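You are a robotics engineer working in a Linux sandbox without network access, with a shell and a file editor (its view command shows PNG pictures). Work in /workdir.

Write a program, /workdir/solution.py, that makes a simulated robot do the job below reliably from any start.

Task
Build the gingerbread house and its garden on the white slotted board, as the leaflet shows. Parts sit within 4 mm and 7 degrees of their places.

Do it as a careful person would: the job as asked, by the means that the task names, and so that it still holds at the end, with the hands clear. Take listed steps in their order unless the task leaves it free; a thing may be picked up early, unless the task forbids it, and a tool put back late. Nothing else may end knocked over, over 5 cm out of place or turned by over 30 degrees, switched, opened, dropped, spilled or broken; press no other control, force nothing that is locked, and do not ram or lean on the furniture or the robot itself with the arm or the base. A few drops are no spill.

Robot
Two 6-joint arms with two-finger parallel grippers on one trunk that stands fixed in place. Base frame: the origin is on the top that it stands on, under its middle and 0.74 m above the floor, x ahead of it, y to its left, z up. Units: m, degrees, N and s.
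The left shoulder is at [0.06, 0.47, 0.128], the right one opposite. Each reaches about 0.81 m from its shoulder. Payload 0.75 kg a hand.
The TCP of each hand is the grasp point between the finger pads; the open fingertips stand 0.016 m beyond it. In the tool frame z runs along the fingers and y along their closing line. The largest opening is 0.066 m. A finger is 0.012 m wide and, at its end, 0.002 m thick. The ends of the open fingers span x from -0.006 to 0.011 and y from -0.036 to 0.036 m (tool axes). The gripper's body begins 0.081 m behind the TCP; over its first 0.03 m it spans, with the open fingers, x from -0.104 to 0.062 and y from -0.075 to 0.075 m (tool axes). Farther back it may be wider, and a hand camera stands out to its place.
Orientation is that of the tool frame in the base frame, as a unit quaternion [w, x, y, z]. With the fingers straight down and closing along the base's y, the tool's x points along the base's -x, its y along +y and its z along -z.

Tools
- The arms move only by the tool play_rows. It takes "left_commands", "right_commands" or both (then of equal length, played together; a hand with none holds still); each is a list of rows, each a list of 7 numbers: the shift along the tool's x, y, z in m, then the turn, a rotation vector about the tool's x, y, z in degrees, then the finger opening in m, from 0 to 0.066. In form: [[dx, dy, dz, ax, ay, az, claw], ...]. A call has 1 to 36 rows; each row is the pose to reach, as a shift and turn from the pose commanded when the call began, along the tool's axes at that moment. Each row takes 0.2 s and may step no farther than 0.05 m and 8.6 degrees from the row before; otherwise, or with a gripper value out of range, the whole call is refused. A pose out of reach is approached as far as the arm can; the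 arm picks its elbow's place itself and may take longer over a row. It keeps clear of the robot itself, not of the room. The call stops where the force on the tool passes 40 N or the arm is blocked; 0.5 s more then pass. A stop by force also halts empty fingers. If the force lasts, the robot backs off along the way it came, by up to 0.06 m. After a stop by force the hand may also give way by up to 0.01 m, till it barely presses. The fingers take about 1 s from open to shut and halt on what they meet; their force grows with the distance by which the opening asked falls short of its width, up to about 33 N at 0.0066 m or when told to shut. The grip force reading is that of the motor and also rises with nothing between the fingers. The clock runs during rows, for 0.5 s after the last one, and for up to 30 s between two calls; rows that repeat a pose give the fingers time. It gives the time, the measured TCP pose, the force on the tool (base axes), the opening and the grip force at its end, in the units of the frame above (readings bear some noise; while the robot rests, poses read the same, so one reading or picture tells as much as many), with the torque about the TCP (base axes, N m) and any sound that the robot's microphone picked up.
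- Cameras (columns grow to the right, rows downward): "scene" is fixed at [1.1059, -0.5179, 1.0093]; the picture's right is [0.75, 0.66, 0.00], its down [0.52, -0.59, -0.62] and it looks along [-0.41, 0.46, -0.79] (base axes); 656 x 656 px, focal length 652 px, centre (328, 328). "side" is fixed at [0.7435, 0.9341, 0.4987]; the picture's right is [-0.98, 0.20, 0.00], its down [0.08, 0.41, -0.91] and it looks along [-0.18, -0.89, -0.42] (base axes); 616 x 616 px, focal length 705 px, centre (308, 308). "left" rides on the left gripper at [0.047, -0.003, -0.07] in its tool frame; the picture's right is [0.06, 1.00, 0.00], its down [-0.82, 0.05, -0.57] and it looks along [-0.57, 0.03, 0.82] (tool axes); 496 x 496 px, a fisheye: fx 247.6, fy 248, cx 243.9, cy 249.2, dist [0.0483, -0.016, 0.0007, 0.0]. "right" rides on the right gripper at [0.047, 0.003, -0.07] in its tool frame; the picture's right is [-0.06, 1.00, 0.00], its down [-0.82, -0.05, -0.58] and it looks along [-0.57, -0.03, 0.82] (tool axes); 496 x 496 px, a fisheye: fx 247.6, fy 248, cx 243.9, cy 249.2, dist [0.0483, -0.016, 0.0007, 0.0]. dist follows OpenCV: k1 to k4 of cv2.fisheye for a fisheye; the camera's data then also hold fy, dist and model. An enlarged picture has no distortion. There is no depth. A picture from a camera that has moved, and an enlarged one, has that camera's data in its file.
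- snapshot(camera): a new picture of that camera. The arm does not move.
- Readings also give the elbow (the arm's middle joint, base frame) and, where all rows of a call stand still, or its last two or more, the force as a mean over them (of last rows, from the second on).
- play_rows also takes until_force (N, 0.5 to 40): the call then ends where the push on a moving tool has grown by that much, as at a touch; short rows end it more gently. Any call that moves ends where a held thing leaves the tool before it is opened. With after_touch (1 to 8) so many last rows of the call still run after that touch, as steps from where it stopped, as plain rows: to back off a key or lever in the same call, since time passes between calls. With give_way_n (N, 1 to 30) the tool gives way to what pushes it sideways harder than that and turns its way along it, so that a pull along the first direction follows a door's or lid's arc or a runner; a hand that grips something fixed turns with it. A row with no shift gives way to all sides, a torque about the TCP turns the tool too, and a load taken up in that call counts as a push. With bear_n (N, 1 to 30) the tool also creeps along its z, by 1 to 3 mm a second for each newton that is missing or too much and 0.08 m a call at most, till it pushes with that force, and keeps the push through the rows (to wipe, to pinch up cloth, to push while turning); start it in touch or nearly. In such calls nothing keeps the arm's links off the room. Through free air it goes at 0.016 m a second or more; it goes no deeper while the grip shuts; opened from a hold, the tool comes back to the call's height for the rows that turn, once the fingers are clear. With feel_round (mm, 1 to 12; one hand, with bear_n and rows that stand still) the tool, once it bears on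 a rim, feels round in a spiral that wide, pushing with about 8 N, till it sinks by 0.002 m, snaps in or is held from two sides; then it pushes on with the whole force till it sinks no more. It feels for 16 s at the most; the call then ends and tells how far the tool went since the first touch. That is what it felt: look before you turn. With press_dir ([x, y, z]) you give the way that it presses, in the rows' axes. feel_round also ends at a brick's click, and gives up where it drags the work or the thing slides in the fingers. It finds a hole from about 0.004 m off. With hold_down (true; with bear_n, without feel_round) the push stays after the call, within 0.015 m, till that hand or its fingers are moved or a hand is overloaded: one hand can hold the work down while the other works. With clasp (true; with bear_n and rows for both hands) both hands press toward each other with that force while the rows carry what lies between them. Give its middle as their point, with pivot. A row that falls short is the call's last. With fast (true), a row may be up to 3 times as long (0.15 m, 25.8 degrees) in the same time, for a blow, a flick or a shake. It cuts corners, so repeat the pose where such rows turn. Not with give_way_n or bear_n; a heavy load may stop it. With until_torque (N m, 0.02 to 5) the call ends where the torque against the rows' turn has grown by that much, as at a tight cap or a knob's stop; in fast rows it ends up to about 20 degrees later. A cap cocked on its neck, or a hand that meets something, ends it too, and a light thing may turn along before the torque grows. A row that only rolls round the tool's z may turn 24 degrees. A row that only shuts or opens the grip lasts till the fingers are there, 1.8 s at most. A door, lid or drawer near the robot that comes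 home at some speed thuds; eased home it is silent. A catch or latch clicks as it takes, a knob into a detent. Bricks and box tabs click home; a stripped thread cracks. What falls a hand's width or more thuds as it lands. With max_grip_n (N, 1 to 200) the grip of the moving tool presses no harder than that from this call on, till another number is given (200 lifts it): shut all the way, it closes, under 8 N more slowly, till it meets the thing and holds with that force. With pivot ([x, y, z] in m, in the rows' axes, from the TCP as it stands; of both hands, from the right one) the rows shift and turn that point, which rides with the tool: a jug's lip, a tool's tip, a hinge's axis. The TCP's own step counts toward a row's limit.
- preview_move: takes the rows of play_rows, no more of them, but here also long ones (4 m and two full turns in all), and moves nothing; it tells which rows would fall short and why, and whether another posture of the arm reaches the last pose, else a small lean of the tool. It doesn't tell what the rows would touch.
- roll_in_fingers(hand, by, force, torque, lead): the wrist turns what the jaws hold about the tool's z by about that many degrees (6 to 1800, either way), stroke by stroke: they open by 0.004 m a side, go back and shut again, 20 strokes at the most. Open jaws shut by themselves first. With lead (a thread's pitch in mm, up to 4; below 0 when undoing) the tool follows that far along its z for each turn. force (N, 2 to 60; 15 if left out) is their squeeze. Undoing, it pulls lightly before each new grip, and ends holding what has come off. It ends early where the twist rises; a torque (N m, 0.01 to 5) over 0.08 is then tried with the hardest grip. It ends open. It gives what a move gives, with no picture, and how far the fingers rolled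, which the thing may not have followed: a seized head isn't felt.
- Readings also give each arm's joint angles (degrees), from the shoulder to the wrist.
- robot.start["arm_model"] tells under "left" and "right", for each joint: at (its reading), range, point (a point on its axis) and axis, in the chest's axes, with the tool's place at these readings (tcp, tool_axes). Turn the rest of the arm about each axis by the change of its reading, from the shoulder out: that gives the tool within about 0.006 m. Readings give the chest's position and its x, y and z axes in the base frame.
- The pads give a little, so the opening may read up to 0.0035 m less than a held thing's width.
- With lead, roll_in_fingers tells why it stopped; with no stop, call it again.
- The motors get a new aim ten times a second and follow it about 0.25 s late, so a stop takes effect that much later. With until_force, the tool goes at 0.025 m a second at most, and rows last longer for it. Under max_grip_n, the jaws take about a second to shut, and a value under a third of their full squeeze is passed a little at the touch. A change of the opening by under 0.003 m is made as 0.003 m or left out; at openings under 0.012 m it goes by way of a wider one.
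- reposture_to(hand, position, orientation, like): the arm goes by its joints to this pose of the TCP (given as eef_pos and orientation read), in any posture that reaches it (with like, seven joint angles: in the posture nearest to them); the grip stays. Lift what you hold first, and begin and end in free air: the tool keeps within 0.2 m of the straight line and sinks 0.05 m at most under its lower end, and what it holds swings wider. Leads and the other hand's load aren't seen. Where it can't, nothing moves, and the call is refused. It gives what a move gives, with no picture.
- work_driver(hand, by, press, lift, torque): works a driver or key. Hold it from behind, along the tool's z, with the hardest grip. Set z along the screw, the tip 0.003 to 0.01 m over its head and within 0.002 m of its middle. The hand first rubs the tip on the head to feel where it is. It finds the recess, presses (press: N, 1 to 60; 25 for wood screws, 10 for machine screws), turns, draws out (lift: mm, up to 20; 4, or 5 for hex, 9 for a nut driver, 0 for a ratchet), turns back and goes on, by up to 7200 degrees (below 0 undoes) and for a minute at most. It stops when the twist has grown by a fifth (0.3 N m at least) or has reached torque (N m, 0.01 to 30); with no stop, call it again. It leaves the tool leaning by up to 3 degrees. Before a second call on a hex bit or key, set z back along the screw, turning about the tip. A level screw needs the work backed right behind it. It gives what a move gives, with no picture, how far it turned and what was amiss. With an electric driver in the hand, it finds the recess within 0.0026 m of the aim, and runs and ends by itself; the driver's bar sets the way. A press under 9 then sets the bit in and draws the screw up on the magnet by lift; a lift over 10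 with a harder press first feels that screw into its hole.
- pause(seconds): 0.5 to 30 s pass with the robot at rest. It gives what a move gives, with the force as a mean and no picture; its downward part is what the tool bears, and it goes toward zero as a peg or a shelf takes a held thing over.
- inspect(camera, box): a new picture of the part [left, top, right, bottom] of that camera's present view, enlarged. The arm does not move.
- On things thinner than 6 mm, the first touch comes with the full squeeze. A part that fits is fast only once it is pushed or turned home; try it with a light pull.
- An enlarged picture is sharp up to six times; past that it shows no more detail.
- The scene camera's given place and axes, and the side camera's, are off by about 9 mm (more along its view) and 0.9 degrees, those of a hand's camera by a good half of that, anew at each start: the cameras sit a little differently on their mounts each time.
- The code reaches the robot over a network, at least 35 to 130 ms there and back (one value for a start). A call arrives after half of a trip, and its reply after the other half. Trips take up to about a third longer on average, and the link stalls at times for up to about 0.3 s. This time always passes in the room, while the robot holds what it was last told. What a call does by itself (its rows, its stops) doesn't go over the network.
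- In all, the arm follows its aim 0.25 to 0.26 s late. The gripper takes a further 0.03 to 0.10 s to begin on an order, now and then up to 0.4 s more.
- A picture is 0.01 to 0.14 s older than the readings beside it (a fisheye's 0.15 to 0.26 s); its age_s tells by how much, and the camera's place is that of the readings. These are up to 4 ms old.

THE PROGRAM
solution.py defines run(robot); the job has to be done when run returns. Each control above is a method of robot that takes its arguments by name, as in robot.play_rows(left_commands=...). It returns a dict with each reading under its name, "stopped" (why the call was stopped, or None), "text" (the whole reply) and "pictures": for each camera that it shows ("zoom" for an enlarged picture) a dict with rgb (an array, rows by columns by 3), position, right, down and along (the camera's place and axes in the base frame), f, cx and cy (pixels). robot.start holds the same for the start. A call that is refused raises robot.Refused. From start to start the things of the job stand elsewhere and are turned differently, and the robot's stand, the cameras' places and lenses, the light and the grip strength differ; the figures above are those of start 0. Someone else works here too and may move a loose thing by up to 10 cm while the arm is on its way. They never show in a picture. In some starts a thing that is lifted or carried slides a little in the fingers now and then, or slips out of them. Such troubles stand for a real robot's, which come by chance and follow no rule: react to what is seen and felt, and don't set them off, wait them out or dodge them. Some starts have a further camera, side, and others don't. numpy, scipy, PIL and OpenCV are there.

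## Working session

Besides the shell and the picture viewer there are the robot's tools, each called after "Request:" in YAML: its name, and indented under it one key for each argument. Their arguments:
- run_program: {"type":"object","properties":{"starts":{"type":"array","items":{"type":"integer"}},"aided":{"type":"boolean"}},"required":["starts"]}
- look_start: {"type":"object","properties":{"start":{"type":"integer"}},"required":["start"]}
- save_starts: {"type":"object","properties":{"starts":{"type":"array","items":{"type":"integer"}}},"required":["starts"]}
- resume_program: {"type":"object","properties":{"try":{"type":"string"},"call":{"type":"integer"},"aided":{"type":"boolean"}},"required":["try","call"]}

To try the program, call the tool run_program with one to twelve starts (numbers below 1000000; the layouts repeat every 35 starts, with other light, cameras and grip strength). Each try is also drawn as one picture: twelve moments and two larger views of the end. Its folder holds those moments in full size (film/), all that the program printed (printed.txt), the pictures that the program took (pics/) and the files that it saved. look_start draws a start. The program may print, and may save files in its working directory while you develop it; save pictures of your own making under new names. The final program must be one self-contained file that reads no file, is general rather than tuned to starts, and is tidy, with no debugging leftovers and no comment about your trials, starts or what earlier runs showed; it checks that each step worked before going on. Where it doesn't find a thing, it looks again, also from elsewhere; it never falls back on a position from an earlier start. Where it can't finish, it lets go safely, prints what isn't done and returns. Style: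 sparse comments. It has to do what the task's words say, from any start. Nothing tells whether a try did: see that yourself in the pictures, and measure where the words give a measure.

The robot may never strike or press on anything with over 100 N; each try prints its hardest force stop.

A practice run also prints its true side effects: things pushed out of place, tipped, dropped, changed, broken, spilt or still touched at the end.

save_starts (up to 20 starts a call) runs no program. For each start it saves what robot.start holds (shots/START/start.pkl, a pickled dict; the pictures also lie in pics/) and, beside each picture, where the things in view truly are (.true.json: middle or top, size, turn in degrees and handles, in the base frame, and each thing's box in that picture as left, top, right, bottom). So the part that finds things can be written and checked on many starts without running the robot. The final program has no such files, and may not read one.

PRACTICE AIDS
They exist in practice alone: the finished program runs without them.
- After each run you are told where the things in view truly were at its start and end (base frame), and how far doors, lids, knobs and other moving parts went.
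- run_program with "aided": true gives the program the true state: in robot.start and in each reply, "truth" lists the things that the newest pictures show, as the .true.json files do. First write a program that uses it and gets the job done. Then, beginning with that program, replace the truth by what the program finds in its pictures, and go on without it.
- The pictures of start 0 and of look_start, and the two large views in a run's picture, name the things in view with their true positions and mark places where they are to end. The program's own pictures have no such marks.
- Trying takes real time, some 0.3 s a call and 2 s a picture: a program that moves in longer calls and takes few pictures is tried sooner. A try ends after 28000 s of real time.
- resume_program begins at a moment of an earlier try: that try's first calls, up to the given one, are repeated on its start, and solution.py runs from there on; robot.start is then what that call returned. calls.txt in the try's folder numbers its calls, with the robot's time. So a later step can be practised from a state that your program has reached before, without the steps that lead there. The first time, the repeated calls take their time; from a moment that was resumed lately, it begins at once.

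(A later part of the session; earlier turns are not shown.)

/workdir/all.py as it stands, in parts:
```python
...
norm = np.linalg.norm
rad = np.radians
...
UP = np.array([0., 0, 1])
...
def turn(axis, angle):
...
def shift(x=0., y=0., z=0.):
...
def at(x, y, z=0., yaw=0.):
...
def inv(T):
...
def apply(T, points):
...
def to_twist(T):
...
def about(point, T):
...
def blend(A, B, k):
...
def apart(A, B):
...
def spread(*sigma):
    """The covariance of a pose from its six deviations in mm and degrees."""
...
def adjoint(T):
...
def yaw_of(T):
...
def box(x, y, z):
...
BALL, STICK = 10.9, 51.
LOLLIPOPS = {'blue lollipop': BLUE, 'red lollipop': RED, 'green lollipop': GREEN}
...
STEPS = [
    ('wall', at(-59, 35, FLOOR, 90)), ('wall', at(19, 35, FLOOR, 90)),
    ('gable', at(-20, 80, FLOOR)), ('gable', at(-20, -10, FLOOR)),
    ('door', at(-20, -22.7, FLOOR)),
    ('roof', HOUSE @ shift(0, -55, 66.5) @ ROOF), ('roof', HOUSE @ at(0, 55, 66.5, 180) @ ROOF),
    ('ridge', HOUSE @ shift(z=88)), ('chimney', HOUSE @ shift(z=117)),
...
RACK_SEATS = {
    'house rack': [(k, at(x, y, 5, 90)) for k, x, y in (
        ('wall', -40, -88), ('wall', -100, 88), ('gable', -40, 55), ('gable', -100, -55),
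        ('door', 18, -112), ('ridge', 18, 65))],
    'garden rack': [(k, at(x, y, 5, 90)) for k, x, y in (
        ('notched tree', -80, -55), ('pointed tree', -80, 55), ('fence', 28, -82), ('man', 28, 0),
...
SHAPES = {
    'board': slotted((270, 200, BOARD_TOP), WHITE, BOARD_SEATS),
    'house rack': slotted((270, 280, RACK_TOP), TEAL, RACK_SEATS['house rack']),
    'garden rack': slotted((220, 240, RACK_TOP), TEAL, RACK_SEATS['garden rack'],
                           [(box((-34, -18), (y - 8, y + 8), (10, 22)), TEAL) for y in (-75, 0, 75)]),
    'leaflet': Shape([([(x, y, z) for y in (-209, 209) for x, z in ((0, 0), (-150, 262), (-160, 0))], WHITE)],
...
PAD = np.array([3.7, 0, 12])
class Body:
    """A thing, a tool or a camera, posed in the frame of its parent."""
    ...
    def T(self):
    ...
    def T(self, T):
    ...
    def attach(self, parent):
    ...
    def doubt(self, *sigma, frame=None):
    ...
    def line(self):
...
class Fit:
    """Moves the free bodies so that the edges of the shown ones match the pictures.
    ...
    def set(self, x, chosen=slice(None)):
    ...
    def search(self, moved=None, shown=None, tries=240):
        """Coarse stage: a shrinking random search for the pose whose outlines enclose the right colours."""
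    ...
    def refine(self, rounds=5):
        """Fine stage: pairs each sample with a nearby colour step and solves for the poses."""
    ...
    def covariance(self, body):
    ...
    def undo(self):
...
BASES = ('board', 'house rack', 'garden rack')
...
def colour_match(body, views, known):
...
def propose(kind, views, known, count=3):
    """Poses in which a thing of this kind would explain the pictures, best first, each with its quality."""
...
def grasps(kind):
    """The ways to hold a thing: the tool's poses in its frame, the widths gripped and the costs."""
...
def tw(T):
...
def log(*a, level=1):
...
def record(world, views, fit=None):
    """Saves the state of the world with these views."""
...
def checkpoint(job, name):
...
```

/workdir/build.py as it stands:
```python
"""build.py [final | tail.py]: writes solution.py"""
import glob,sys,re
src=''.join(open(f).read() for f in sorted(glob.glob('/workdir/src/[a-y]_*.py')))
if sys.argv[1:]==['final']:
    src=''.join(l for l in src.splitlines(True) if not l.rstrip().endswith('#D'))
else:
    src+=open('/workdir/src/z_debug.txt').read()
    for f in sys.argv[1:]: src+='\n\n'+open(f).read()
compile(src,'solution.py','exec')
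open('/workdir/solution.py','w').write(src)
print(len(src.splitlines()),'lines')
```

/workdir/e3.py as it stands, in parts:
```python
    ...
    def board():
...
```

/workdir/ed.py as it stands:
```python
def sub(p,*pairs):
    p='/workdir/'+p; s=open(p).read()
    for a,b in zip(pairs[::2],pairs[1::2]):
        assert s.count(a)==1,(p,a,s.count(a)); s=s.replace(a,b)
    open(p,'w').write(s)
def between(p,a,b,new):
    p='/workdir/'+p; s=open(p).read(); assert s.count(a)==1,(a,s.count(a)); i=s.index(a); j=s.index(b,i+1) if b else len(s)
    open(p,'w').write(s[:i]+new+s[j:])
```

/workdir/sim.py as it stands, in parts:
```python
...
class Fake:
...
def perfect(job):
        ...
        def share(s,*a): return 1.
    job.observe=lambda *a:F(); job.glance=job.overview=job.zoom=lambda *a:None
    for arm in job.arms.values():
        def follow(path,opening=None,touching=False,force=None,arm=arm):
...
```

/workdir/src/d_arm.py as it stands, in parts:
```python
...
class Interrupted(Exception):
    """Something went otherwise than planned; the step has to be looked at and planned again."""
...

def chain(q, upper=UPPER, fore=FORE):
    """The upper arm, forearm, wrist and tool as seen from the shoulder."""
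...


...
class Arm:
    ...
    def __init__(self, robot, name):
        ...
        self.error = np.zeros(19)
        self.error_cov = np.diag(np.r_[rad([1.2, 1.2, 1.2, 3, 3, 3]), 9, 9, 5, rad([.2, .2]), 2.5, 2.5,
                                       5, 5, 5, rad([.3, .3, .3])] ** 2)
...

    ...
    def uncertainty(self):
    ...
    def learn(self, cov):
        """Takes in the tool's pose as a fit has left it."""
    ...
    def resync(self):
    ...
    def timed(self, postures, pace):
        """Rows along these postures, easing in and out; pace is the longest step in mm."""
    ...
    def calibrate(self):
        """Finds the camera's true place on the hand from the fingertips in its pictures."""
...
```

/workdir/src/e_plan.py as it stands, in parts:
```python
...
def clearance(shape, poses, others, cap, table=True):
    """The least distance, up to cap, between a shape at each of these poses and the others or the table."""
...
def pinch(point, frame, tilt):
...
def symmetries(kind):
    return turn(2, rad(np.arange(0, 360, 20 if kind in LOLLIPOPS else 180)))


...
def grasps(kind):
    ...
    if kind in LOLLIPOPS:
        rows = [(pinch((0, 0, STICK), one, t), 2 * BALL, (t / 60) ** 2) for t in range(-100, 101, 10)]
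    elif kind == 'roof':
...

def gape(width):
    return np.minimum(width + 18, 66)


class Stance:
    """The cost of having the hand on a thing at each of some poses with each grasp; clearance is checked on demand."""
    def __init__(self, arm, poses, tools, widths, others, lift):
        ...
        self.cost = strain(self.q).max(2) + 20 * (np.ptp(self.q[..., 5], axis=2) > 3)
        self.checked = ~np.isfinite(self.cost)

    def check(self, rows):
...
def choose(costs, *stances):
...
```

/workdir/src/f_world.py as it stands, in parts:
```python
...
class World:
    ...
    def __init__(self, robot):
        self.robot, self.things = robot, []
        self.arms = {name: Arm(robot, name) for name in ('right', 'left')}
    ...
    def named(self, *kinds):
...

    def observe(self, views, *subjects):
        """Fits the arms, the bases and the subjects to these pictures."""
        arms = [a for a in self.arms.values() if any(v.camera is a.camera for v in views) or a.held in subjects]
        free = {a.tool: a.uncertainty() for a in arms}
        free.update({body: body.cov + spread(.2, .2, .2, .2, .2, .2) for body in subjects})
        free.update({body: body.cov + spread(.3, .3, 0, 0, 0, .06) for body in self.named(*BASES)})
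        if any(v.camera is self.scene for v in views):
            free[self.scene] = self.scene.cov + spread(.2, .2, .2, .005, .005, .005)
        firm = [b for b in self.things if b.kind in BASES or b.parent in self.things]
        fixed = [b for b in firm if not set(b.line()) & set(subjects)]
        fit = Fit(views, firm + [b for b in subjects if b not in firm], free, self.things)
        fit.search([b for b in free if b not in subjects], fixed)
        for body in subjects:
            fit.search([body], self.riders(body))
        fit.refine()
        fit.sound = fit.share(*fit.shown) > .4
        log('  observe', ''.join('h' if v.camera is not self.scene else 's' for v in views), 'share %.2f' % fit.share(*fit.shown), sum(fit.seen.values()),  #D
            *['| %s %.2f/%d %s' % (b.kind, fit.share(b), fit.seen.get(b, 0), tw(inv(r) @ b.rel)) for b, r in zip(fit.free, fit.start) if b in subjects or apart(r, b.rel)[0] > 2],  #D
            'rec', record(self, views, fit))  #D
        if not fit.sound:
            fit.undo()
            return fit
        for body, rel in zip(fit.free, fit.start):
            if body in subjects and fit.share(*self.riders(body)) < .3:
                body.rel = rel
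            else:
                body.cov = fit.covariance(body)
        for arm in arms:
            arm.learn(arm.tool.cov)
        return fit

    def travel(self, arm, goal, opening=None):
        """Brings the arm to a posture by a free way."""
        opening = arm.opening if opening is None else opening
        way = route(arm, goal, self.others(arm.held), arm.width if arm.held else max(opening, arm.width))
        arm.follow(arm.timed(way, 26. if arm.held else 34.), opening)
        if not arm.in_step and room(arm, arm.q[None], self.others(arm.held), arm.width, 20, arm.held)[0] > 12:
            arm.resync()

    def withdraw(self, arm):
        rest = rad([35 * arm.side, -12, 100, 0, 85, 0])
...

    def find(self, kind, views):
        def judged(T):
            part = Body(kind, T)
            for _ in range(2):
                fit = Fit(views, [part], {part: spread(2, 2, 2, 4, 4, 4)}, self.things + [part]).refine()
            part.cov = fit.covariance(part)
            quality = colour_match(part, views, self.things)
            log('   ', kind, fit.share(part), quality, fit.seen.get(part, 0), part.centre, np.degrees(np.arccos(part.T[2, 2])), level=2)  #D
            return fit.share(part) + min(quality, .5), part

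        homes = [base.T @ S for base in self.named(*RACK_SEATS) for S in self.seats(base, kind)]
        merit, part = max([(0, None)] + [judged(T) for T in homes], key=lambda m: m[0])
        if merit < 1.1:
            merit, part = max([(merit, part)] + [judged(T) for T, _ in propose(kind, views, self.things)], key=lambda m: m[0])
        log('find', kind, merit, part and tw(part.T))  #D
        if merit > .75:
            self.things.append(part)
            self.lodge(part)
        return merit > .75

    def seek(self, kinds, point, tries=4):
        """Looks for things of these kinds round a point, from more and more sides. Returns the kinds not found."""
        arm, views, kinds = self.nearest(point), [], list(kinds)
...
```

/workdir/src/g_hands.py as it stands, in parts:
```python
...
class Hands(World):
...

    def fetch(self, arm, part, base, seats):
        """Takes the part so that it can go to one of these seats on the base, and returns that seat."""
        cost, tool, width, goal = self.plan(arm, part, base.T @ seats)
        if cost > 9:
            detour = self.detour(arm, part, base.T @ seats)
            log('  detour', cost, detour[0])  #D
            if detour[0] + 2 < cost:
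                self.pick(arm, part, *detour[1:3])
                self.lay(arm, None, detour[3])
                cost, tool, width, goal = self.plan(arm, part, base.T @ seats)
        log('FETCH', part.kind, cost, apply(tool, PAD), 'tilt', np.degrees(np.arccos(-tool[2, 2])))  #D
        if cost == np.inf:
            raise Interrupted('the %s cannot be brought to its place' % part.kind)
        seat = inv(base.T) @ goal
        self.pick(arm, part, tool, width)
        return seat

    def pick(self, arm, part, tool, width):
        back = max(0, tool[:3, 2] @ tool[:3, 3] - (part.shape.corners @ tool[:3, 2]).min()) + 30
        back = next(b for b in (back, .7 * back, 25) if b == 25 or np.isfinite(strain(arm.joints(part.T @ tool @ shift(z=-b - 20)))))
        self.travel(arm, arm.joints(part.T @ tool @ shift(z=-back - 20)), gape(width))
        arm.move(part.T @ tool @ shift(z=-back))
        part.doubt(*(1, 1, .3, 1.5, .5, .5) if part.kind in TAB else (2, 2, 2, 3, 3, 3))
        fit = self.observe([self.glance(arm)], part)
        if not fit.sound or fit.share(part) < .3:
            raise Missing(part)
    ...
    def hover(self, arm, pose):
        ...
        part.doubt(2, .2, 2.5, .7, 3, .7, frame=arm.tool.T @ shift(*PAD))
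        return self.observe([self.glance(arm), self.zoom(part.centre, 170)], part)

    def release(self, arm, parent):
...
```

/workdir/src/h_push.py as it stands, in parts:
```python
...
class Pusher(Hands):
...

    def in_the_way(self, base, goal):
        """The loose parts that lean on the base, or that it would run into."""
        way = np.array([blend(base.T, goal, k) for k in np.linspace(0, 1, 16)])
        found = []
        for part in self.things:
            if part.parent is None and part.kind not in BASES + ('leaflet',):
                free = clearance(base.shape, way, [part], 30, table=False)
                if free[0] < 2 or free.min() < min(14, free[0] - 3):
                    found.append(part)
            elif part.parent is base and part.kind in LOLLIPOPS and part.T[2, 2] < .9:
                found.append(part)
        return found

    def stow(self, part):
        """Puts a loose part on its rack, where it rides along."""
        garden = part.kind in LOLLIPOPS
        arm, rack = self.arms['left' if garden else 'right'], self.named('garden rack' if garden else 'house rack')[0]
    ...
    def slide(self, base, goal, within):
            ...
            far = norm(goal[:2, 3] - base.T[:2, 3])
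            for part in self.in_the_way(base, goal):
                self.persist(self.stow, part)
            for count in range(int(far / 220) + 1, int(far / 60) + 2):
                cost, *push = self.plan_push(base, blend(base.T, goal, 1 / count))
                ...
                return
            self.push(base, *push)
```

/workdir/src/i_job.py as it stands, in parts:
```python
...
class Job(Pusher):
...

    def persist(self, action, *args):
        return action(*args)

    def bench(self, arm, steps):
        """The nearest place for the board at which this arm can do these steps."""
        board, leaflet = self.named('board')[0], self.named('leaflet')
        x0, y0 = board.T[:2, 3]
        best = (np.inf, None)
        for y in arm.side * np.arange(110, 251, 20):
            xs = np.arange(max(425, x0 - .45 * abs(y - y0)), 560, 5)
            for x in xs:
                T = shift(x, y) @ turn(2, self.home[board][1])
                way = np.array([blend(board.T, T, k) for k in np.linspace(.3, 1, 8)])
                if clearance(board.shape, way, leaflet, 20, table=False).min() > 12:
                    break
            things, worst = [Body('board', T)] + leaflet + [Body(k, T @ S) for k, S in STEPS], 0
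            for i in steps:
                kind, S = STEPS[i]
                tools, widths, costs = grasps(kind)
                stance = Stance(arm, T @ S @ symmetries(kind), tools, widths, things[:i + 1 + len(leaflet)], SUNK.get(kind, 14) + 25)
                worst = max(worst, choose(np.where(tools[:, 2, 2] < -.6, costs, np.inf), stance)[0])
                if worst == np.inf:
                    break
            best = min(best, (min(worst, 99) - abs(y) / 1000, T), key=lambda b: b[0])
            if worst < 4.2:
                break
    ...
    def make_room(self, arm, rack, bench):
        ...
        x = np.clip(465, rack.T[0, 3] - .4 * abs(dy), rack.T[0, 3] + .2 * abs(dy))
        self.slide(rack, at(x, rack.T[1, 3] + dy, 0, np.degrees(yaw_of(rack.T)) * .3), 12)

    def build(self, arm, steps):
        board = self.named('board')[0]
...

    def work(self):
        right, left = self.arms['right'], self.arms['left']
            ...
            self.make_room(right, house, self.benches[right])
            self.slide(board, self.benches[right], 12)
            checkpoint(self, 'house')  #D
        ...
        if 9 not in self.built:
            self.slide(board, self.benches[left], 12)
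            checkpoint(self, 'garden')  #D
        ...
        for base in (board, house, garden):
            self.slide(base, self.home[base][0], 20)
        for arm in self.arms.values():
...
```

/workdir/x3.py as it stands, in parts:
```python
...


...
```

```bash
cd /workdir && python - <<'E'
from ed import *
sub('src/d_arm.py','''rad([1.2, 1.2, 1.2, 3, 3, 3]), 9, 9, 5,''','''rad([1.5, 1.2, 1.2, 3, 3, 3]), 16, 16, 5,''')
sub('src/e_plan.py','''        self.checked = ~np.isfinite(self.cost)
''','''        self.cost[apply(T, EXTREMES)[..., 2].min(-1) < 2] = np.inf
        self.checked = ~np.isfinite(self.cost)
''','''class Stance:''','''EXTREMES = np.array(box(5, 14, (15,)) + box((-14, 26), 75, (-73,)) + box((-104, 66), 10, (-90,)) + box(30, 30, (-215,)))


class Stance:''')
between('src/f_world.py','''    def observe(self''','''    def travel(self''','''    def observe(self, views, *subjects):
        """Fits the arms, the bases and the subjects to these pictures, searching more widely if they fit badly."""
        arms = [a for a in self.arms.values() if any(v.camera is a.camera for v in views) or a.held in subjects]
        wide = {a.tool: a.uncertainty() for a in arms}
        wide.update({body: body.cov + spread(.2, .2, .2, .2, .2, .2) for body in subjects if body.kind not in BASES})
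        narrow = {body: body.cov + spread(.3, .3, 0, 0, 0, .06) for body in self.named(*BASES)}
        wide.update({body: narrow[body] for body in subjects if body in narrow})
        if any(v.camera is self.scene for v in views):
            narrow[self.scene] = self.scene.cov + spread(.2, .2, .2, .005, .005, .005)
        shown = [b for b in self.things if b.kind in SHAPES and b.kind != 'leaflet' and (b in subjects or b.parent not in wide or b.parent in self.things)]
        fixed = [b for b in shown if not set(b.line()) & set(subjects)]
        tried = []
        for wider in (1, 5, 20):
            fit = Fit(views, shown, {**narrow, **{b: cov * wider for b, cov in wide.items()}}, self.things)
            fit.search([b for b in fit.free if b not in subjects], fixed)
            for body in subjects:
                fit.search([body], self.riders(body))
            fit.refine()
            shares = [fit.share(*shown)] + [fit.share(*self.riders(b)) for b in subjects]
            tried.append((np.mean(shares) - .04 * len(tried), wider, fit.x, fit))
            fit.undo()
            if min(shares) > .55:
                break
        _, wider, x, fit = max(tried, key=lambda t: t[0])
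        fit.set(x)
        fit.sound = fit.share(*shown) > .42
        log('  observe', ''.join('h' if v.camera is not self.scene else 's' for v in views), 'share %.2f' % fit.share(*fit.shown), sum(fit.seen.values()), *['wider', wider, len(tried)] * (len(tried) > 1),  #D
            *['| %s %.2f/%d %s' % (b.kind, fit.share(b), fit.seen.get(b, 0), tw(inv(r) @ b.rel)) for b, r in zip(fit.free, fit.start) if b in subjects or apart(r, b.rel)[0] > 2],  #D
            'rec', record(self, views, fit))  #D
        if not fit.sound:
            fit.undo()
            return fit
        for body, rel in zip(fit.free, fit.start):
            if body in subjects and fit.share(*self.riders(body)) < .3:
                body.rel = rel
            else:
                body.cov = fit.covariance(body)
        for arm in arms:
            arm.error_cov *= wider
            arm.learn(arm.tool.cov)
        return fit

''')
between('src/f_world.py','''    def find(self''','''    def seek(self''','''    def find(self, kind, views):
        def judged(T):
            part = Body(kind, T)
            for _ in range(2):
                fit = Fit(views, [part], {part: spread(2, 2, 2, 4, 4, 4)}, self.things + [part]).refine()
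            part.cov = fit.covariance(part)
            quality = colour_match(part, views, self.things)
            log('   ', kind, fit.share(part), quality, fit.seen.get(part, 0), part.centre, np.degrees(np.arccos(part.T[2, 2])), level=2)  #D
            return fit.share(part) + min(quality, .5), part

        homes = [base.T @ S for base in self.named(*RACK_SEATS) for S in self.seats(base, kind)]
        merit, part = max([(0, None)] + [judged(T) for T in homes + [b.T for b in self.lost if b.kind == kind]], key=lambda m: m[0])
        if merit < 1.1:
            merit, part = max([(merit, part)] + [judged(T) for T, _ in propose(kind, views, self.things)], key=lambda m: m[0])
        log('find', kind, merit, part and tw(part.T))  #D
        if merit > .75:
            self.things.append(part)
            self.lodge(part)
            self.lost.remove(min([b for b in self.lost if b.kind == kind], key=lambda b: norm(b.centre - part.centre)))
        return merit > .75

''')
between('src/f_world.py','''    def seek(self''',None,'''    def seek(self, point, tries=4):
        """Looks for the lost parts that were last near a point, from more and more sides."""
        arm, views = self.nearest(point), []
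        for k in range(tries):
            kinds = [b.kind for b in self.lost if norm(b.centre - point) < 250 or tries == 2]
            if not kinds:
                break
            aside = 110 * (k > 1) * np.array([np.cos(2.4 * k), np.sin(2.4 * k), 0])
            views += self.peer(arm, point * [1, 1, 0] + aside, views)
            if k:
                near = views + [self.zoom(point, 430)]
                for kind in kinds:
                    self.find(kind, near)
                log('  seek', [b.kind for b in self.lost], 'rec', record(self, near))  #D
        if views:
            self.withdraw(arm)

    def hunt(self):
        """Seeks the lost parts where they were last, then round each base."""
        for part in list(self.lost):
            if part in self.lost:
                self.seek(part.centre)
        for base in self.named(*BASES):
            self.seek(base.centre, 2)

    def lose(self, part):
        part.attach(None)
        self.things.remove(part)
        self.lost.append(part)

    def audit(self):
        """Looks the table over, and takes what is not in its place as lost."""
        views = [self.overview()]
        fit = self.observe(views)
        for base in self.named(*BASES):
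            if fit.share(*self.riders(base)) < .55:
                base.doubt(20, 20, 0, 0, 0, 4)
                self.observe(views, base)
        views += [self.zoom(b.centre + 15 * UP, 2.7 * b.shape.radius) for b in self.named(*BASES)]
        fit = self.observe(views)
        for part in fit.shown:
            if part.kind not in BASES and fit.seen.get(part, 0) > 15 and fit.share(part) < .35:
                log('  audit', part.kind, fit.share(part), fit.seen[part])  #D
                self.lose(part)

    def survey(self):
        """Clears the view, and finds the board, the racks, the leaflet and the loose parts."""
        for arm in self.arms.values():
            arm.resync()
            arm.follow(arm.timed([arm.q, np.r_[rad(35 * arm.side), arm.q[1:]]], 34.))
            self.withdraw(arm)
            arm.calibrate()
        views, given = [self.overview()], self.scene.T
        for kind in ('garden rack', 'house rack', 'board'):
            if not self.find_base(kind, views):
                raise Interrupted('the %s is not to be seen' % kind)
        self.observe(views)
        views += [self.zoom(b.centre + 15 * UP, 2.5 * b.shape.radius) for b in self.named(*BASES)]
        self.scene.doubt(2, 2, 2, .1, .1, .1)
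        for body in self.named(*BASES):
            body.doubt(2, 2, 0, 0, 0, .5)
        self.observe(views)
        # The pictures leave a shift and turn of everything over the table open; the camera's given pose settles it.
        weights = 1 / np.r_[5, 5, 8, rad([.5, .5, .5])]
        x, y, yaw = -np.linalg.lstsq(adjoint(inv(given))[:, [0, 1, 5]] * weights[:, None], to_twist(inv(given) @ self.scene.T) * weights, rcond=None)[0]
        for body in self.named(*BASES) + [self.scene]:
            body.T = shift(x, y) @ turn(2, yaw) @ body.T
        self.find_base('leaflet', views[:1])
        self.lost = [Body(kind, self.named('garden rack')[0].T) for kind in LOLLIPOPS]
        self.lost += [Body(kind, self.named('house rack')[0].T @ shift(30)) for kind in ('roof', 'roof', 'chimney')]
        self.hunt()
''')
sub('src/f_world.py','self.robot, self.things = robot, []','self.robot, self.things, self.lost = robot, [], []')
between('src/g_hands.py','''    def fetch(self''','''    def pick(self''','''    def fetch(self, arm, part, base, seats):
        """Takes the part so that it can go to one of these seats on the base, and returns that seat."""
        if arm.held is not part:
            cost, tool, width, _ = self.plan(arm, part, base.T @ seats)
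            if cost > 9:
                detour = self.detour(arm, part, base.T @ seats)
                log('  detour', cost, detour[0])  #D
                if detour[0] + 2 < cost:
                    self.pick(arm, part, *detour[1:3])
                    self.lay(arm, None, detour[3])
                    cost, tool, width, _ = self.plan(arm, part, base.T @ seats)
            log('FETCH', part.kind, cost, apply(tool, PAD), 'tilt', np.degrees(np.arccos(-tool[2, 2])))  #D
            if cost == np.inf:
                raise Interrupted('the %s cannot be brought to its place' % part.kind)
            self.pick(arm, part, tool, width)
            self.grasp = tool, width
        seats = (seats[:, None] @ symmetries(part.kind)).reshape(-1, 4, 4)
        tool, width = self.grasp
        there = Stance(arm, base.T @ seats, tool[None], np.array([width]), self.others(part), SUNK.get(part.kind, 14) + 25)
        cost, _, best = choose(np.zeros(1), there)
        if cost == np.inf:
            raise Interrupted('the %s is held wrongly for its place' % part.kind)
        return seats[best]

''')
sub('src/g_hands.py','''        return self.observe([self.glance(arm), self.zoom(part.centre, 170)], part)
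''','''        fit = self.observe([self.glance(arm), self.zoom(part.centre, 170)], part)
        if not fit.sound or fit.share(part) < .3:
            raise Interrupted('the %s is not to be made out in the hand' % part.kind)
''')
between('src/i_job.py','''    def persist(self''','''    def bench(self''','''    def persist(self, action, *args):
        """Carries an action out; after a trouble it takes stock and tries again."""
        for left in range(5, -1, -1):
            try:
                if left < 5:
                    self.recover()
                return action(*args)
            except Interrupted as trouble:
                log('TROUBLE', action.__name__, repr(trouble), getattr(trouble.args[0], 'kind', ''), 'call', self.robot.n)  #D
                checkpoint(self, 'trouble%d' % self.robot.n)  #D
                if isinstance(trouble, Missing):
                    self.lose(trouble.args[0])
                if not left:
                    raise Failed(trouble) from trouble

    def recover(self):
        for arm in self.arms.values():
            if arm.held and arm.width < 3:
                self.lose(arm.held)
                arm.held = None
            self.withdraw(arm)
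        self.audit()
        self.hunt()

''')
between('src/i_job.py','''    def build(self''','''    def work(self''','''    def step(self, arm, i):
        board, (kind, seat) = self.named('board')[0], STEPS[i]
        self.withdraw(self.arms['left' if arm.side < 0 else 'right'])
        parts = [p for p in self.named(kind) if p not in self.built.values()]
        if not parts:
            raise Interrupted('no %s is to be found' % kind)
        part = arm.held or (min(parts, key=lambda p: self.plan(arm, p, (board.T @ seat)[None])[0]) if parts[1:] else parts[0])
        seat = self.fetch(arm, part, board, seat[None])
        self.fit_in(arm, board, seat)
        part.rel, self.built[i] = seat, part
        checkpoint(self, 'step%d' % i)  #D

    def build(self, arm, steps):
        for i in steps:
            self.persist(self.step, arm, i)

''')
sub('src/i_job.py','''self.slide(rack, at(x,''','''self.persist(self.slide, rack, at(x,''','''            self.slide(board, self.benches[right], 12)''','''            self.persist(self.slide, board, self.benches[right], 12)''',
'''            self.slide(board, self.benches[left], 12)''','''            self.persist(self.slide, board, self.benches[left], 12)''','''            self.slide(base, self.home''','''            self.persist(self.slide, base, self.home''')
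sub('src/h_push.py','''            for part in self.in_the_way(base, goal):
                self.persist(self.stow, part)
''','''            for part in [arm.held for arm in self.arms.values() if arm.held] + self.in_the_way(base, goal):
                self.stow(part)
''')
sub('src/d_arm.py','''def chain(q''','''class Failed(Exception):
    """The job cannot be finished."""


def chain(q''')
sub('sim.py','job.glance=job.overview=job.zoom=lambda *a:None','job.glance=job.overview=job.zoom=lambda *a:None; job.robot.n=0; job.lost=[]; job.persist=lambda f,*a:f(*a)')
E
timeout 550 python sim.py runs/015_start2/cp_survey.pkl 2>&1 | cut -c1-200 | head -20
```

```text
===== runs/015_start2/cp_survey.pkl
   3  bench right 3.74 [ 430.  -150.     0.     0.     0.    93.3]
  16  bench left 3.83 [425.  170.    0.    0.    0.   93.3]
  17    detour inf 6.39
  17  FETCH blue lollipop 3.24 [ 0.  0. 51.] tilt 70.00
  18    detour inf 7.80
  19  FETCH red lollipop 3.77 [ 0.  0. 51.] tilt 50.00
  20    detour inf inf
  20  FETCH green lollipop inf [ 0.  0. 51.] tilt 100.00
robot.n=0; job.lost=[]; job.persist=lambda f,*a:f(*a)
                                                                                                                                    ~^^^^
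  File "/workdir/all.py", line 1796, in slide
    self.stow(part)
    ~~~~~~~~~^^^^^^
  File "/workdir/all.py", line 1780, in stow
    self.fit_in(arm, rack, self.fetch(arm, part, rack, np.array(self.seats(rack, part.kind))))
                           ~~~~~~~~~~^^^^^^^^^^^^^^^^^^^^^^^^^^^^^^^^^^^^^^^^^^^^^^^^^^^^^^^^
  File "/workdir/all.py", line 1475, in fetch
    raise Interrupted('the %s cannot be brought to its place' % part.kind)
dev.Interrupted: the green lollipop cannot be brought to its place
```

```bash
cd /workdir && python - <<'E'
from ed import *
sub('src/e_plan.py','''        rows = [(pinch((0, 0, STICK), one, t), 2 * BALL, (t / 60) ** 2) for t in range(-100, 101, 10)]''',
'''        rows = [(pinch((0, 0, STICK), one, t) @ about(PAD, turn(2, rad(a + b))), 2 * BALL, (t / 60) ** 2 + (a / 30) ** 2)
                for t in range(0, 111, 10) for a in (0, -22, 22, -42, 42)[:5 if t else 1] for b in (0, 180)]''',
'''turn(2, rad(np.arange(0, 360, 20 if kind in LOLLIPOPS else 180)))''','''turn(2, rad(np.arange(0, 360, 15 if kind in LOLLIPOPS else 180)))''',
'''    return np.minimum(width + 18, 66)''','''    return np.minimum(np.maximum(width + 15, 26), 66)''')
between('src/h_push.py','''    def in_the_way(self''','''    def stow(self''','''    def in_the_way(self, base, goal):
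        """The loose parts that the base would run into, and those that may stir when it moves."""
        way = np.array([blend(base.T, goal, k) for k in np.linspace(0, 1, 16)])
        ahead, unsteady = [], []
        for part in self.things:
            if part.parent is None and part.kind not in BASES + ('leaflet',):
                free = clearance(base.shape, way, [part], 30, table=False)
                if free.min() < min(14, free[0] - 4):
                    ahead.append(part)
                elif free.min() < 4:
                    unsteady.append(part)
            elif part.parent is base and part.kind in LOLLIPOPS and part.T[2, 2] < .9:
                unsteady.append(part)
        return ahead, unsteady

''')
sub('src/h_push.py','''            for part in [arm.held for arm in self.arms.values() if arm.held] + self.in_the_way(base, goal):
                self.stow(part)
''','''            ahead, unsteady = self.in_the_way(base, goal)
            for part in dict.fromkeys([arm.held for arm in self.arms.values() if arm.held] + ahead):
                self.stow(part)
''','''            self.push(base, *push)
''','''            self.push(base, *push)
            for part in unsteady:
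                self.lose(part)
            self.hunt()
''')
sub('src/i_job.py','''        seat = self.fetch(arm, part, board, seat[None])
''','''        if kind in LOLLIPOPS and not arm.held and part.T[2, 2] < .9 and self.plan(arm, part, (board.T @ seat)[None])[0] > 4:
            self.stow(part)
        seat = self.fetch(arm, part, board, seat[None])
''')
sub('sim.py','job.lost=[];','''job.lost=[]
    def lose(p):
        if p.parent is None:
            T=p.T; d=T[:3,2]*[1,1,0]
            if p.kind in LOLLIPOPS: p.T=shift(*apply(T,(0,0,STICK))[:2],BALL)@turn(2,np.arctan2(d[1],d[0]))@turn(1,rad(81))@shift(z=-STICK)
            else: p.T=shift(*T[:2,3])@turn(2,yaw_of(T))
    job.lose=lose;''')
E
for s in 2 5; do timeout 550 python sim.py runs/015_start$s/cp_survey.pkl 2>&1 | cut -c1-200 | grep -v -E 'wall|gable|fence|tree|man' > v/sim$s.txt & done; wait; cat v/sim2.txt v/sim5.txt
```

```text
===== runs/015_start2/cp_survey.pkl
   3  bench right 3.74 [ 430.  -150.     0.     0.     0.    93.3]
  30  bench left 3.83 [425.  170.    0.    0.    0.   93.3]
  30  PUSH garden rack [515.7 301.8   0.    0.    0.   -0.4] to [465.  458.5   0.    0.    0.   -0.1] 2.62 ('left', array([  44., -120.]), array([ -0. ,  28.2, 177.8]), array([-49.71, 157.01]))
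  31  PUSH house rack [ 505.7 -308.2    0.     0.     0.     2. ] to [ 465.  -458.5    0.     0.     0.     0.6] 1.50 ('right', array([ 40.5, 140. ]), array([ 17.9, -14.9,  -2.4]), array([ -35.09, -15
  31  PUSH board [473.8  -6.6   0.    0.    0.   93.3] to [ 430.  -150.     0.     0.     0.    93.3] 1.30 ('left', array([135., -50.]), array([  0., -30.,   0.]), array([ -45.67, -142.84]))
  34  FETCH door 4.29 [ 0.   1.5 38. ] tilt 18.00
  35  FETCH roof 2.35 [ 0.  0. 15.] tilt 20.00
  36  FETCH roof 1.60 [ 0.  0. 15.] tilt 10.00
  37  FETCH ridge 1.58 [18.  0. 36.] tilt 0.00
  37  FETCH chimney 0.39 [ 0.  0. 21.] tilt 0.00
  38  FETCH blue lollipop 1.74 [ 0.  0. 51.] tilt 50.00
  38  FETCH red lollipop 1.68 [ 0.  0. 51.] tilt 40.00
  39  PUSH board [ 429.4 -149.8    0.     0.     0.    93.8] to [425.  170.    0.    0.    0.   93.3] 0.69 ('right', array([-135.,   10.]), array([  0., -15.,   0.]), array([ -2.19, 159.89]))
  39  PUSH board [429.6  10.1   0.    0.    0.   92.8] to [425.  170.    0.    0.    0.   93.3] 0.92 ('right', array([-135.,    0.]), array([-46.6,  -0. , 173.9]), array([ -7.69, 159.81]))
  45  FETCH blue lollipop 0.25 [ 0.  0. 51.] tilt 0.00
  48  FETCH red lollipop 1.86 [ 0.  0. 51.] tilt 50.00
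  51  FETCH green lollipop 5.70 [ 0.  0. 51.] tilt 50.00
  53  FETCH green lollipop 0.63 [-0. -0. 51.] tilt 10.00
  64  PUSH board [421.9 169.9   0.    0.    0.   92.8] to [473.8  -6.6   0.    0.    0.   93.3] 1.27 ('left', array([135.,  30.]), array([  0., -15.,   0.]), array([  46.84, -177.86]))
  64  PUSH house rack [ 468.8 -459.4    0.     0.     0.     1.2] to [ 505.7 -308.2    0.     0.     0.     2. ] 1.17 ('right', array([ -40.5, -140. ]), array([ 11.8, -11.8, -89.4]), array([ 37.04, 15
  64  PUSH garden rack [462.1 457.3   0.    0.    0.    1.4] to [515.7 301.8   0.    0.    0.   -0.4] 1.15 ('left', array([-33., 120.]), array([-23.5,  -0. , 178.5]), array([  54.78, -155.14]))
rows [3297] [4, 4, 4]
===== runs/015_start5/cp_survey.pkl
   4  bench right 3.36 [ 425.  -190.     0.     0.     0.    92.1]
  33  bench left 3.53 [425.  190.    0.    0.    0.   92.1]
  33  PUSH garden rack [478.8 312.6   0.    0.    0.    1.8] to [465.  476.5   0.    0.    0.    0.5] 1.74 ('left', array([  -0., -120.]), array([  22.9,  -27.6, -174. ]), array([-13.81, 163.87]))
  34  FETCH roof 1.61 [ 0.  0. 15.] tilt 10.00
  34  PUSH house rack [ 486.5 -285.4    0.     0.     0.     6.9] to [ 465.  -496.5    0.     0.     0.     2.1] 2.05 ('right', array([ 40.5, 140. ]), array([ 25.9,   2.4, -91. ]), array([  -7.85, -21
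  35  PUSH board [497.6  24.    0.    0.    0.   92.1] to [ 425.  -190.     0.     0.     0.    92.1] 1.02 ('left', array([135., -50.]), array([-22.9, -27.6, 174. ]), array([ -36.69, -106.86]))
  35  PUSH board [461.8 -83.2   0.    0.    0.   92.4] to [ 425.  -190.     0.     0.     0.    92.1] 1.88 ('left', array([135., -50.]), array([-44.9, -26.5, 167.4]), array([ -36.01, -107.1 ]))
  38  FETCH door 4.16 [-0.  -1.5 38. ] tilt 18.00
  39  FETCH roof 2.31 [ 0. -0. 15.] tilt 20.00
  40  FETCH roof 1.00 [ 0.  0. 15.] tilt 0.00
  41  FETCH ridge 1.58 [18.  0. 36.] tilt 0.00
  41  FETCH chimney 0.39 [ 0.  0. 21.] tilt 0.00
  42  FETCH red lollipop 1.74 [ 0.  0. 51.] tilt 50.00
  43  FETCH green lollipop 1.90 [ 0.  0. 51.] tilt 60.00
  43  PUSH board [ 426.7 -190.6    0.     0.     0.    92.8] to [425.  190.    0.    0.    0.   92.1] 1.11 ('right', array([-135.,   10.]), array([  0., -15.,   0.]), array([  0.74, 190.28]))
  43  PUSH board [430.5  -0.4   0.    0.    0.   91.5] to [425.  190.    0.    0.    0.   92.1] 1.45 ('right', array([-135.,    0.]), array([-68.9,  -0. , 166.3]), array([ -4.93, 190.4 ]))
  49    detour inf 10.24
  50  FETCH blue lollipop 3.58 [ 0.  0. 51.] tilt 30.00
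  52  FETCH blue lollipop 0.39 [ 0.  0. 51.] tilt 0.00
  59  FETCH red lollipop 3.70 [ 0. -0. 51.] tilt 50.00
  63  FETCH green lollipop 1.82 [ 0.  0. 51.] tilt 10.00
  72  PUSH board [425.5 190.    0.    0.    0.   91.5] to [497.6  24.    0.    0.    0.   92.1] 2.13 ('left', array([135.,  50.]), array([-46.6,  -0. , 173.9]), array([  69.22, -167.26]))
  72  PUSH house rack [ 461.6 -493.7    0.     0.     0.     0. ] to [ 486.5 -285.4    0.     0.     0.     6.9] 1.18 ('right', array([ -13.5, -140. ]), array([ 11.8, -11.8, -89.4]), array([ 43.56, 20
  72  PUSH garden rack [470.5 476.6   0.    0.    0.   -0.8] to [478.8 312.6   0.    0.    0.    1.8] 0.60 ('left', array([-11., 120.]), array([-23.5,  -0. , 178.5]), array([   6.27, -164.02]))
rows [3483] [3, 5, 6]
```

```bash
cd /workdir && python - <<'E'
from ed import *
sub('src/i_job.py','''                tools, widths, costs = grasps(kind)
                stance = Stance(arm, T @ S @ symmetries(kind), tools, widths, things[:i + 1 + len(leaflet)], SUNK.get(kind, 14) + 25)
                worst = max(worst, choose(np.where(tools[:, 2, 2] < -.6, costs, np.inf), stance)[0])
''','''                tools, widths, costs = grasps(kind)
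                easy = costs < (.45 if kind in LOLLIPOPS else 4)
                stance = Stance(arm, T @ S @ symmetries(kind), tools[easy], widths[easy], things[:i + 1 + len(leaflet)], SUNK.get(kind, 14) + 25)
                worst = max(worst, choose(costs[easy], stance)[0])
''')
E
timeout 20 python sim.py runs/015_start5/cp_survey.pkl 2>&1 | cut -c1-200 | head -4; python build.py x3.py
```

```text
2011 lines
```

Request:
run_program:
  starts: [5,2,11,12]

```text
start 5: the program ran to its end; ended at 1240 s after 651 calls; force stops 0; side effects: gh chimney is still touched; picture: runs/016_start5/film.png
truly, at the start (base frame, m): slotted house board middle [0.53, 0.04, 0.01], turned 90.0 degrees; gingerbread wall middle [0.476, -0.359, 0.041], turned 95.0 degrees; gingerbread wall middle [0.401, -0.189, 0.041], turned 95.0 degrees; gingerbread gable middle [0.463, -0.217, 0.056], turned 95.0 degrees; gingerbread gable middle [0.413, -0.332, 0.056], turned 95.0 degrees; chocolate door biscuit middle [0.536, -0.378, 0.034], turned 95.0 degrees; gingerbread roof middle [0.647, -0.414, 0.023], turned 71.0 degrees; gingerbread roof middle [0.593, -0.187, 0.026], turned 95.0 degrees; gingerbread ridge middle [0.52, -0.202, 0.026], turned 95.0 degrees; gingerbread chimney middle [0.599, -0.284, 0.031], turned 32.0 degrees; notched tree biscuit middle [0.44, 0.275, 0.047], turned 90.0 degrees; pointed tree biscuit middle [0.44, 0.385, 0.047], turned 90.0 degrees; gingerbread man middle [0.548, 0.33, 0.038], turned 90.0 degrees; snowman biscuit middle [0.548, 0.41, 0.037], turned 90.0 degrees; gingerbread fence middle [0.602, 0.248, 0.027], turned 90.0 degrees; gingerbread fence middle [0.602, 0.33, 0.027], turned 90.0 degrees
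truly, at the end (base frame, m): slotted house board middle [0.447, -0.157, 0.01], turned 87.0 degrees; gingerbread wall middle [0.41, -0.214, 0.042], turned 177.0 degrees; gingerbread wall middle [0.413, -0.136, 0.042], turned 177.0 degrees; gingerbread gable middle [0.366, -0.173, 0.057], turned 87.0 degrees; gingerbread gable middle [0.456, -0.177, 0.057], turned 87.0 degrees; chocolate door biscuit middle [0.468, -0.178, 0.035], turned -93.0 degrees; gingerbread roof middle [0.416, -0.137, 0.102], turned 177.0 degrees; gingerbread roof middle [0.41, -0.212, 0.102], turned -3.0 degrees; gingerbread ridge middle [0.412, -0.175, 0.113], turned 177.0 degrees; gingerbread chimney middle [0.412, -0.173, 0.164], turned -91.0 degrees; notched tree biscuit middle [0.427, 0.471, 0.047], turned 90.0 degrees; pointed tree biscuit middle [0.427, 0.581, 0.047], turned 90.0 degrees; gingerbread man middle [0.535, 0.526, 0.038], turned 90.0 degrees; snowman biscuit middle [0.535, 0.606, 0.037], turned 90.0 degrees; gingerbread fence middle [0.589, 0.444, 0.027], turned 90.0 degrees; gingerbread fence middle [0.589, 0.526, 0.027], turned 90.0 degrees
~~~^^^^^^^^^^^^^^^^^^^^^^^^^^^^^^^^^^^^^^^^^^^^^^^^^^^^^
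  File "solution.py", line 1894, in build
    self.persist(self.step, arm, i)
    ~~~~~~~~~~~~^^^^^^^^^^^^^^^^^^^
  File "solution.py", line 1832, in persist
    raise Failed(trouble) from trouble
<run_path>.Failed: the chimney does not go in

start 2: the program ran to its end; ended at 2874 s after 1015 calls; force stops 0; side effects: gh pop green is still touched; picture: runs/016_start2/film.png
truly, at the start (base frame, m): slotted house board middle [0.48, -0.029, 0.01], turned 94.0 degrees; gingerbread wall middle [0.478, -0.421, 0.041], turned 92.0 degrees; gingerbread wall middle [0.411, -0.248, 0.041], turned 92.0 degrees; gingerbread gable middle [0.472, -0.278, 0.056], turned 92.0 degrees; gingerbread gable middle [0.417, -0.39, 0.056], turned 92.0 degrees; chocolate door biscuit middle [0.537, -0.442, 0.034], turned 92.0 degrees; gingerbread roof middle [0.637, -0.465, 0.026], turned -75.0 degrees; gingerbread roof middle [0.627, -0.221, 0.026], turned 3.0 degrees; gingerbread ridge middle [0.53, -0.266, 0.026], turned 92.0 degrees; gingerbread chimney middle [0.533, -0.36, 0.031], turned 51.0 degrees; notched tree biscuit middle [0.44, 0.225, 0.047], turned 90.0 degrees; pointed tree biscuit middle [0.44, 0.335, 0.047], turned 90.0 degrees; gingerbread man middle [0.548, 0.28, 0.038], turned 90.0 degrees; snowman biscuit middle [0.548, 0.36, 0.037], turned 90.0 degrees; gingerbread fence middle [0.602, 0.198, 0.027], turned 90.0 degrees; gingerbread fence middle [0.602, 0.28, 0.027], turned 90.0 degrees
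truly, at the end (base frame, m): slotted house board middle [0.413, 0.149, 0.01], turned 97.0 degrees; gingerbread wall middle [0.382, 0.086, 0.046], turned 7.0 degrees; gingerbread wall middle [0.373, 0.162, 0.046], turned -173.0 degrees; gingerbread gable middle [0.3, 0.115, 0.053], turned 97.0 degrees; gingerbread gable middle [0.423, 0.129, 0.057], turned 97.0 degrees; chocolate door biscuit middle [0.438, 0.132, 0.035], turned -83.0 degrees; gingerbread roof middle [0.42, 0.043, 0.054], turned 166.0 degrees; gingerbread roof middle [0.344, 0.184, 0.073], turned 27.0 degrees; gingerbread ridge middle [0.338, 0.111, 0.051], turned -156.0 degrees; gingerbread chimney middle [0.406, 0.127, 0.037], turned -173.0 degrees; notched tree biscuit middle [0.348, 0.236, 0.048], turned 96.0 degrees; pointed tree biscuit middle [0.348, 0.236, 0.062], turned 5.0 degrees; gingerbread man middle [0.439, 0.204, 0.039], turned 96.0 degrees; snowman biscuit middle [0.423, 0.256, 0.038], turned 97.0 degrees; gingerbread fence middle [0.534, 0.353, 0.027], turned 89.0 degrees; gingerbread fence middle [0.535, 0.435, 0.027], turned 89.0 degrees
^^^^^^^^^^^^^^^^^^^^^^^^^^^^^^^^^^
  File "solution.py", line 1894, in build
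    self.persist(self.step, arm, i)
    ~~~~~~~~~~~~^^^^^^^^^^^^^^^^^^^
  File "solution.py", line 1832, in persist
    raise Failed(trouble) from trouble
<run_path>.Failed: the green lollipop is held wrongly for its place

start 11: the program ran to its end; ended at 774 s after 367 calls; force stops 6, the hardest at 60 N; side effects: gh board is still touched; picture: runs/016_start11/film.png
truly, at the start (base frame, m): slotted house board middle [0.531, 0.002, 0.01], turned 91.0 degrees; gingerbread wall middle [0.445, -0.403, 0.041], turned 91.0 degrees; gingerbread wall middle [0.383, -0.228, 0.041], turned 91.0 degrees; gingerbread gable middle [0.443, -0.26, 0.056], turned 91.0 degrees; gingerbread gable middle [0.384, -0.371, 0.056], turned 91.0 degrees; chocolate door biscuit middle [0.503, -0.427, 0.034], turned 91.0 degrees; gingerbread roof middle [0.612, -0.411, 0.026], turned 113.0 degrees; gingerbread roof middle [0.601, -0.237, 0.026], turned -122.0 degrees; gingerbread ridge middle [0.501, -0.25, 0.026], turned 91.0 degrees; gingerbread chimney middle [0.508, -0.379, 0.031], turned 120.0 degrees; notched tree biscuit middle [0.378, 0.266, 0.047], turned 90.0 degrees; pointed tree biscuit middle [0.377, 0.376, 0.047], turned 90.0 degrees; gingerbread man middle [0.485, 0.322, 0.038], turned 90.0 degrees; snowman biscuit middle [0.485, 0.402, 0.037], turned 90.0 degrees; gingerbread fence middle [0.54, 0.24, 0.027], turned 90.0 degrees; gingerbread fence middle [0.539, 0.322, 0.027], turned 90.0 degrees
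truly, at the end (base frame, m): slotted house board middle [0.413, 0.177, 0.01], turned 102.0 degrees; gingerbread wall middle [0.392, 0.112, 0.042], turned -167.0 degrees; gingerbread wall middle [0.375, 0.188, 0.042], turned -167.0 degrees; gingerbread gable middle [0.339, 0.14, 0.057], turned 102.0 degrees; gingerbread gable middle [0.427, 0.16, 0.057], turned 102.0 degrees; chocolate door biscuit middle [0.439, 0.162, 0.035], turned -77.0 degrees; gingerbread roof middle [0.376, 0.187, 0.102], turned -168.0 degrees; gingerbread roof middle [0.392, 0.114, 0.102], turned 12.0 degrees; gingerbread ridge middle [0.384, 0.15, 0.113], turned -167.0 degrees; gingerbread chimney middle [0.384, 0.151, 0.138], turned 13.0 degrees; notched tree biscuit middle [0.396, 0.413, 0.047], turned 93.0 degrees; pointed tree biscuit middle [0.39, 0.523, 0.047], turned 93.0 degrees; gingerbread man middle [0.501, 0.474, 0.038], turned 93.0 degrees; snowman biscuit middle [0.497, 0.554, 0.037], turned 93.0 degrees; gingerbread fence middle [0.559, 0.395, 0.027], turned 93.0 degrees; gingerbread fence middle [0.555, 0.476, 0.027], turned 93.0 degrees
^^^^^^^^^^^^^^^^^^^^^^^^^^^^^^^^^^^^^
  File "solution.py", line 1832, in persist
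    raise Failed(trouble) from trouble
<run_path>.Failed: stopped in row 6 (left hand): the force on the tool passed its limit at 58 N (the readings are from after the stop); the commanded pose is now the measured one

start 12: the program ran to its end; ended at 1159 s after 628 calls; force stops 0; side effects: gh chimney is still touched; picture: runs/016_start12/film.png
truly, at the start (base frame, m): slotted house board middle [0.511, 0.044, 0.01], turned 87.0 degrees; gingerbread wall middle [0.517, -0.374, 0.041], turned 99.0 degrees; gingerbread wall middle [0.43, -0.209, 0.041], turned 99.0 degrees; gingerbread gable middle [0.494, -0.232, 0.056], turned 99.0 degrees; gingerbread gable middle [0.453, -0.351, 0.056], turned 99.0 degrees; chocolate door biscuit middle [0.578, -0.388, 0.034], turned 99.0 degrees; gingerbread roof middle [0.65, -0.397, 0.026], turned 92.0 degrees; gingerbread roof middle [0.624, -0.208, 0.026], turned 78.0 degrees; gingerbread ridge middle [0.55, -0.213, 0.026], turned 99.0 degrees; gingerbread chimney middle [0.568, -0.324, 0.031], turned 99.0 degrees; notched tree biscuit middle [0.44, 0.275, 0.047], turned 90.0 degrees; pointed tree biscuit middle [0.44, 0.385, 0.047], turned 90.0 degrees; gingerbread man middle [0.548, 0.33, 0.038], turned 90.0 degrees; snowman biscuit middle [0.548, 0.41, 0.037], turned 90.0 degrees; gingerbread fence middle [0.602, 0.248, 0.027], turned 90.0 degrees; gingerbread fence middle [0.602, 0.33, 0.027], turned 90.0 degrees
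truly, at the end (base frame, m): slotted house board middle [0.437, -0.148, 0.01], turned 85.0 degrees; gingerbread wall middle [0.397, -0.204, 0.042], turned 175.0 degrees; gingerbread wall middle [0.404, -0.126, 0.042], turned 175.0 degrees; gingerbread gable middle [0.355, -0.161, 0.057], turned 85.0 degrees; gingerbread gable middle [0.445, -0.168, 0.057], turned 85.0 degrees; chocolate door biscuit middle [0.458, -0.169, 0.035], turned 86.0 degrees; gingerbread roof middle [0.397, -0.202, 0.102], turned 175.0 degrees; gingerbread roof middle [0.404, -0.127, 0.102], turned 175.0 degrees; gingerbread ridge middle [0.401, -0.164, 0.113], turned 175.0 degrees; gingerbread chimney middle [0.403, -0.163, 0.163], turned -95.0 degrees; notched tree biscuit middle [0.384, 0.448, 0.047], turned 89.0 degrees; pointed tree biscuit middle [0.387, 0.558, 0.047], turned 89.0 degrees; gingerbread man middle [0.493, 0.501, 0.038], turned 89.0 degrees; snowman biscuit middle [0.495, 0.581, 0.037], turned 88.0 degrees; gingerbread fence middle [0.545, 0.417, 0.027], turned 89.0 degrees; gingerbread fence middle [0.547, 0.5, 0.027], turned 89.0 degrees
~~~^^^^^^^^^^^^^^^^^^^^^^^^^^^^^^^^^^^^^^^^^^^^^^^^^^^^^
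  File "solution.py", line 1894, in build
    self.persist(self.step, arm, i)
    ~~~~~~~~~~~~^^^^^^^^^^^^^^^^^^^
  File "solution.py", line 1832, in persist
    raise Failed(trouble) from trouble
<run_path>.Failed: the chimney does not go in
```

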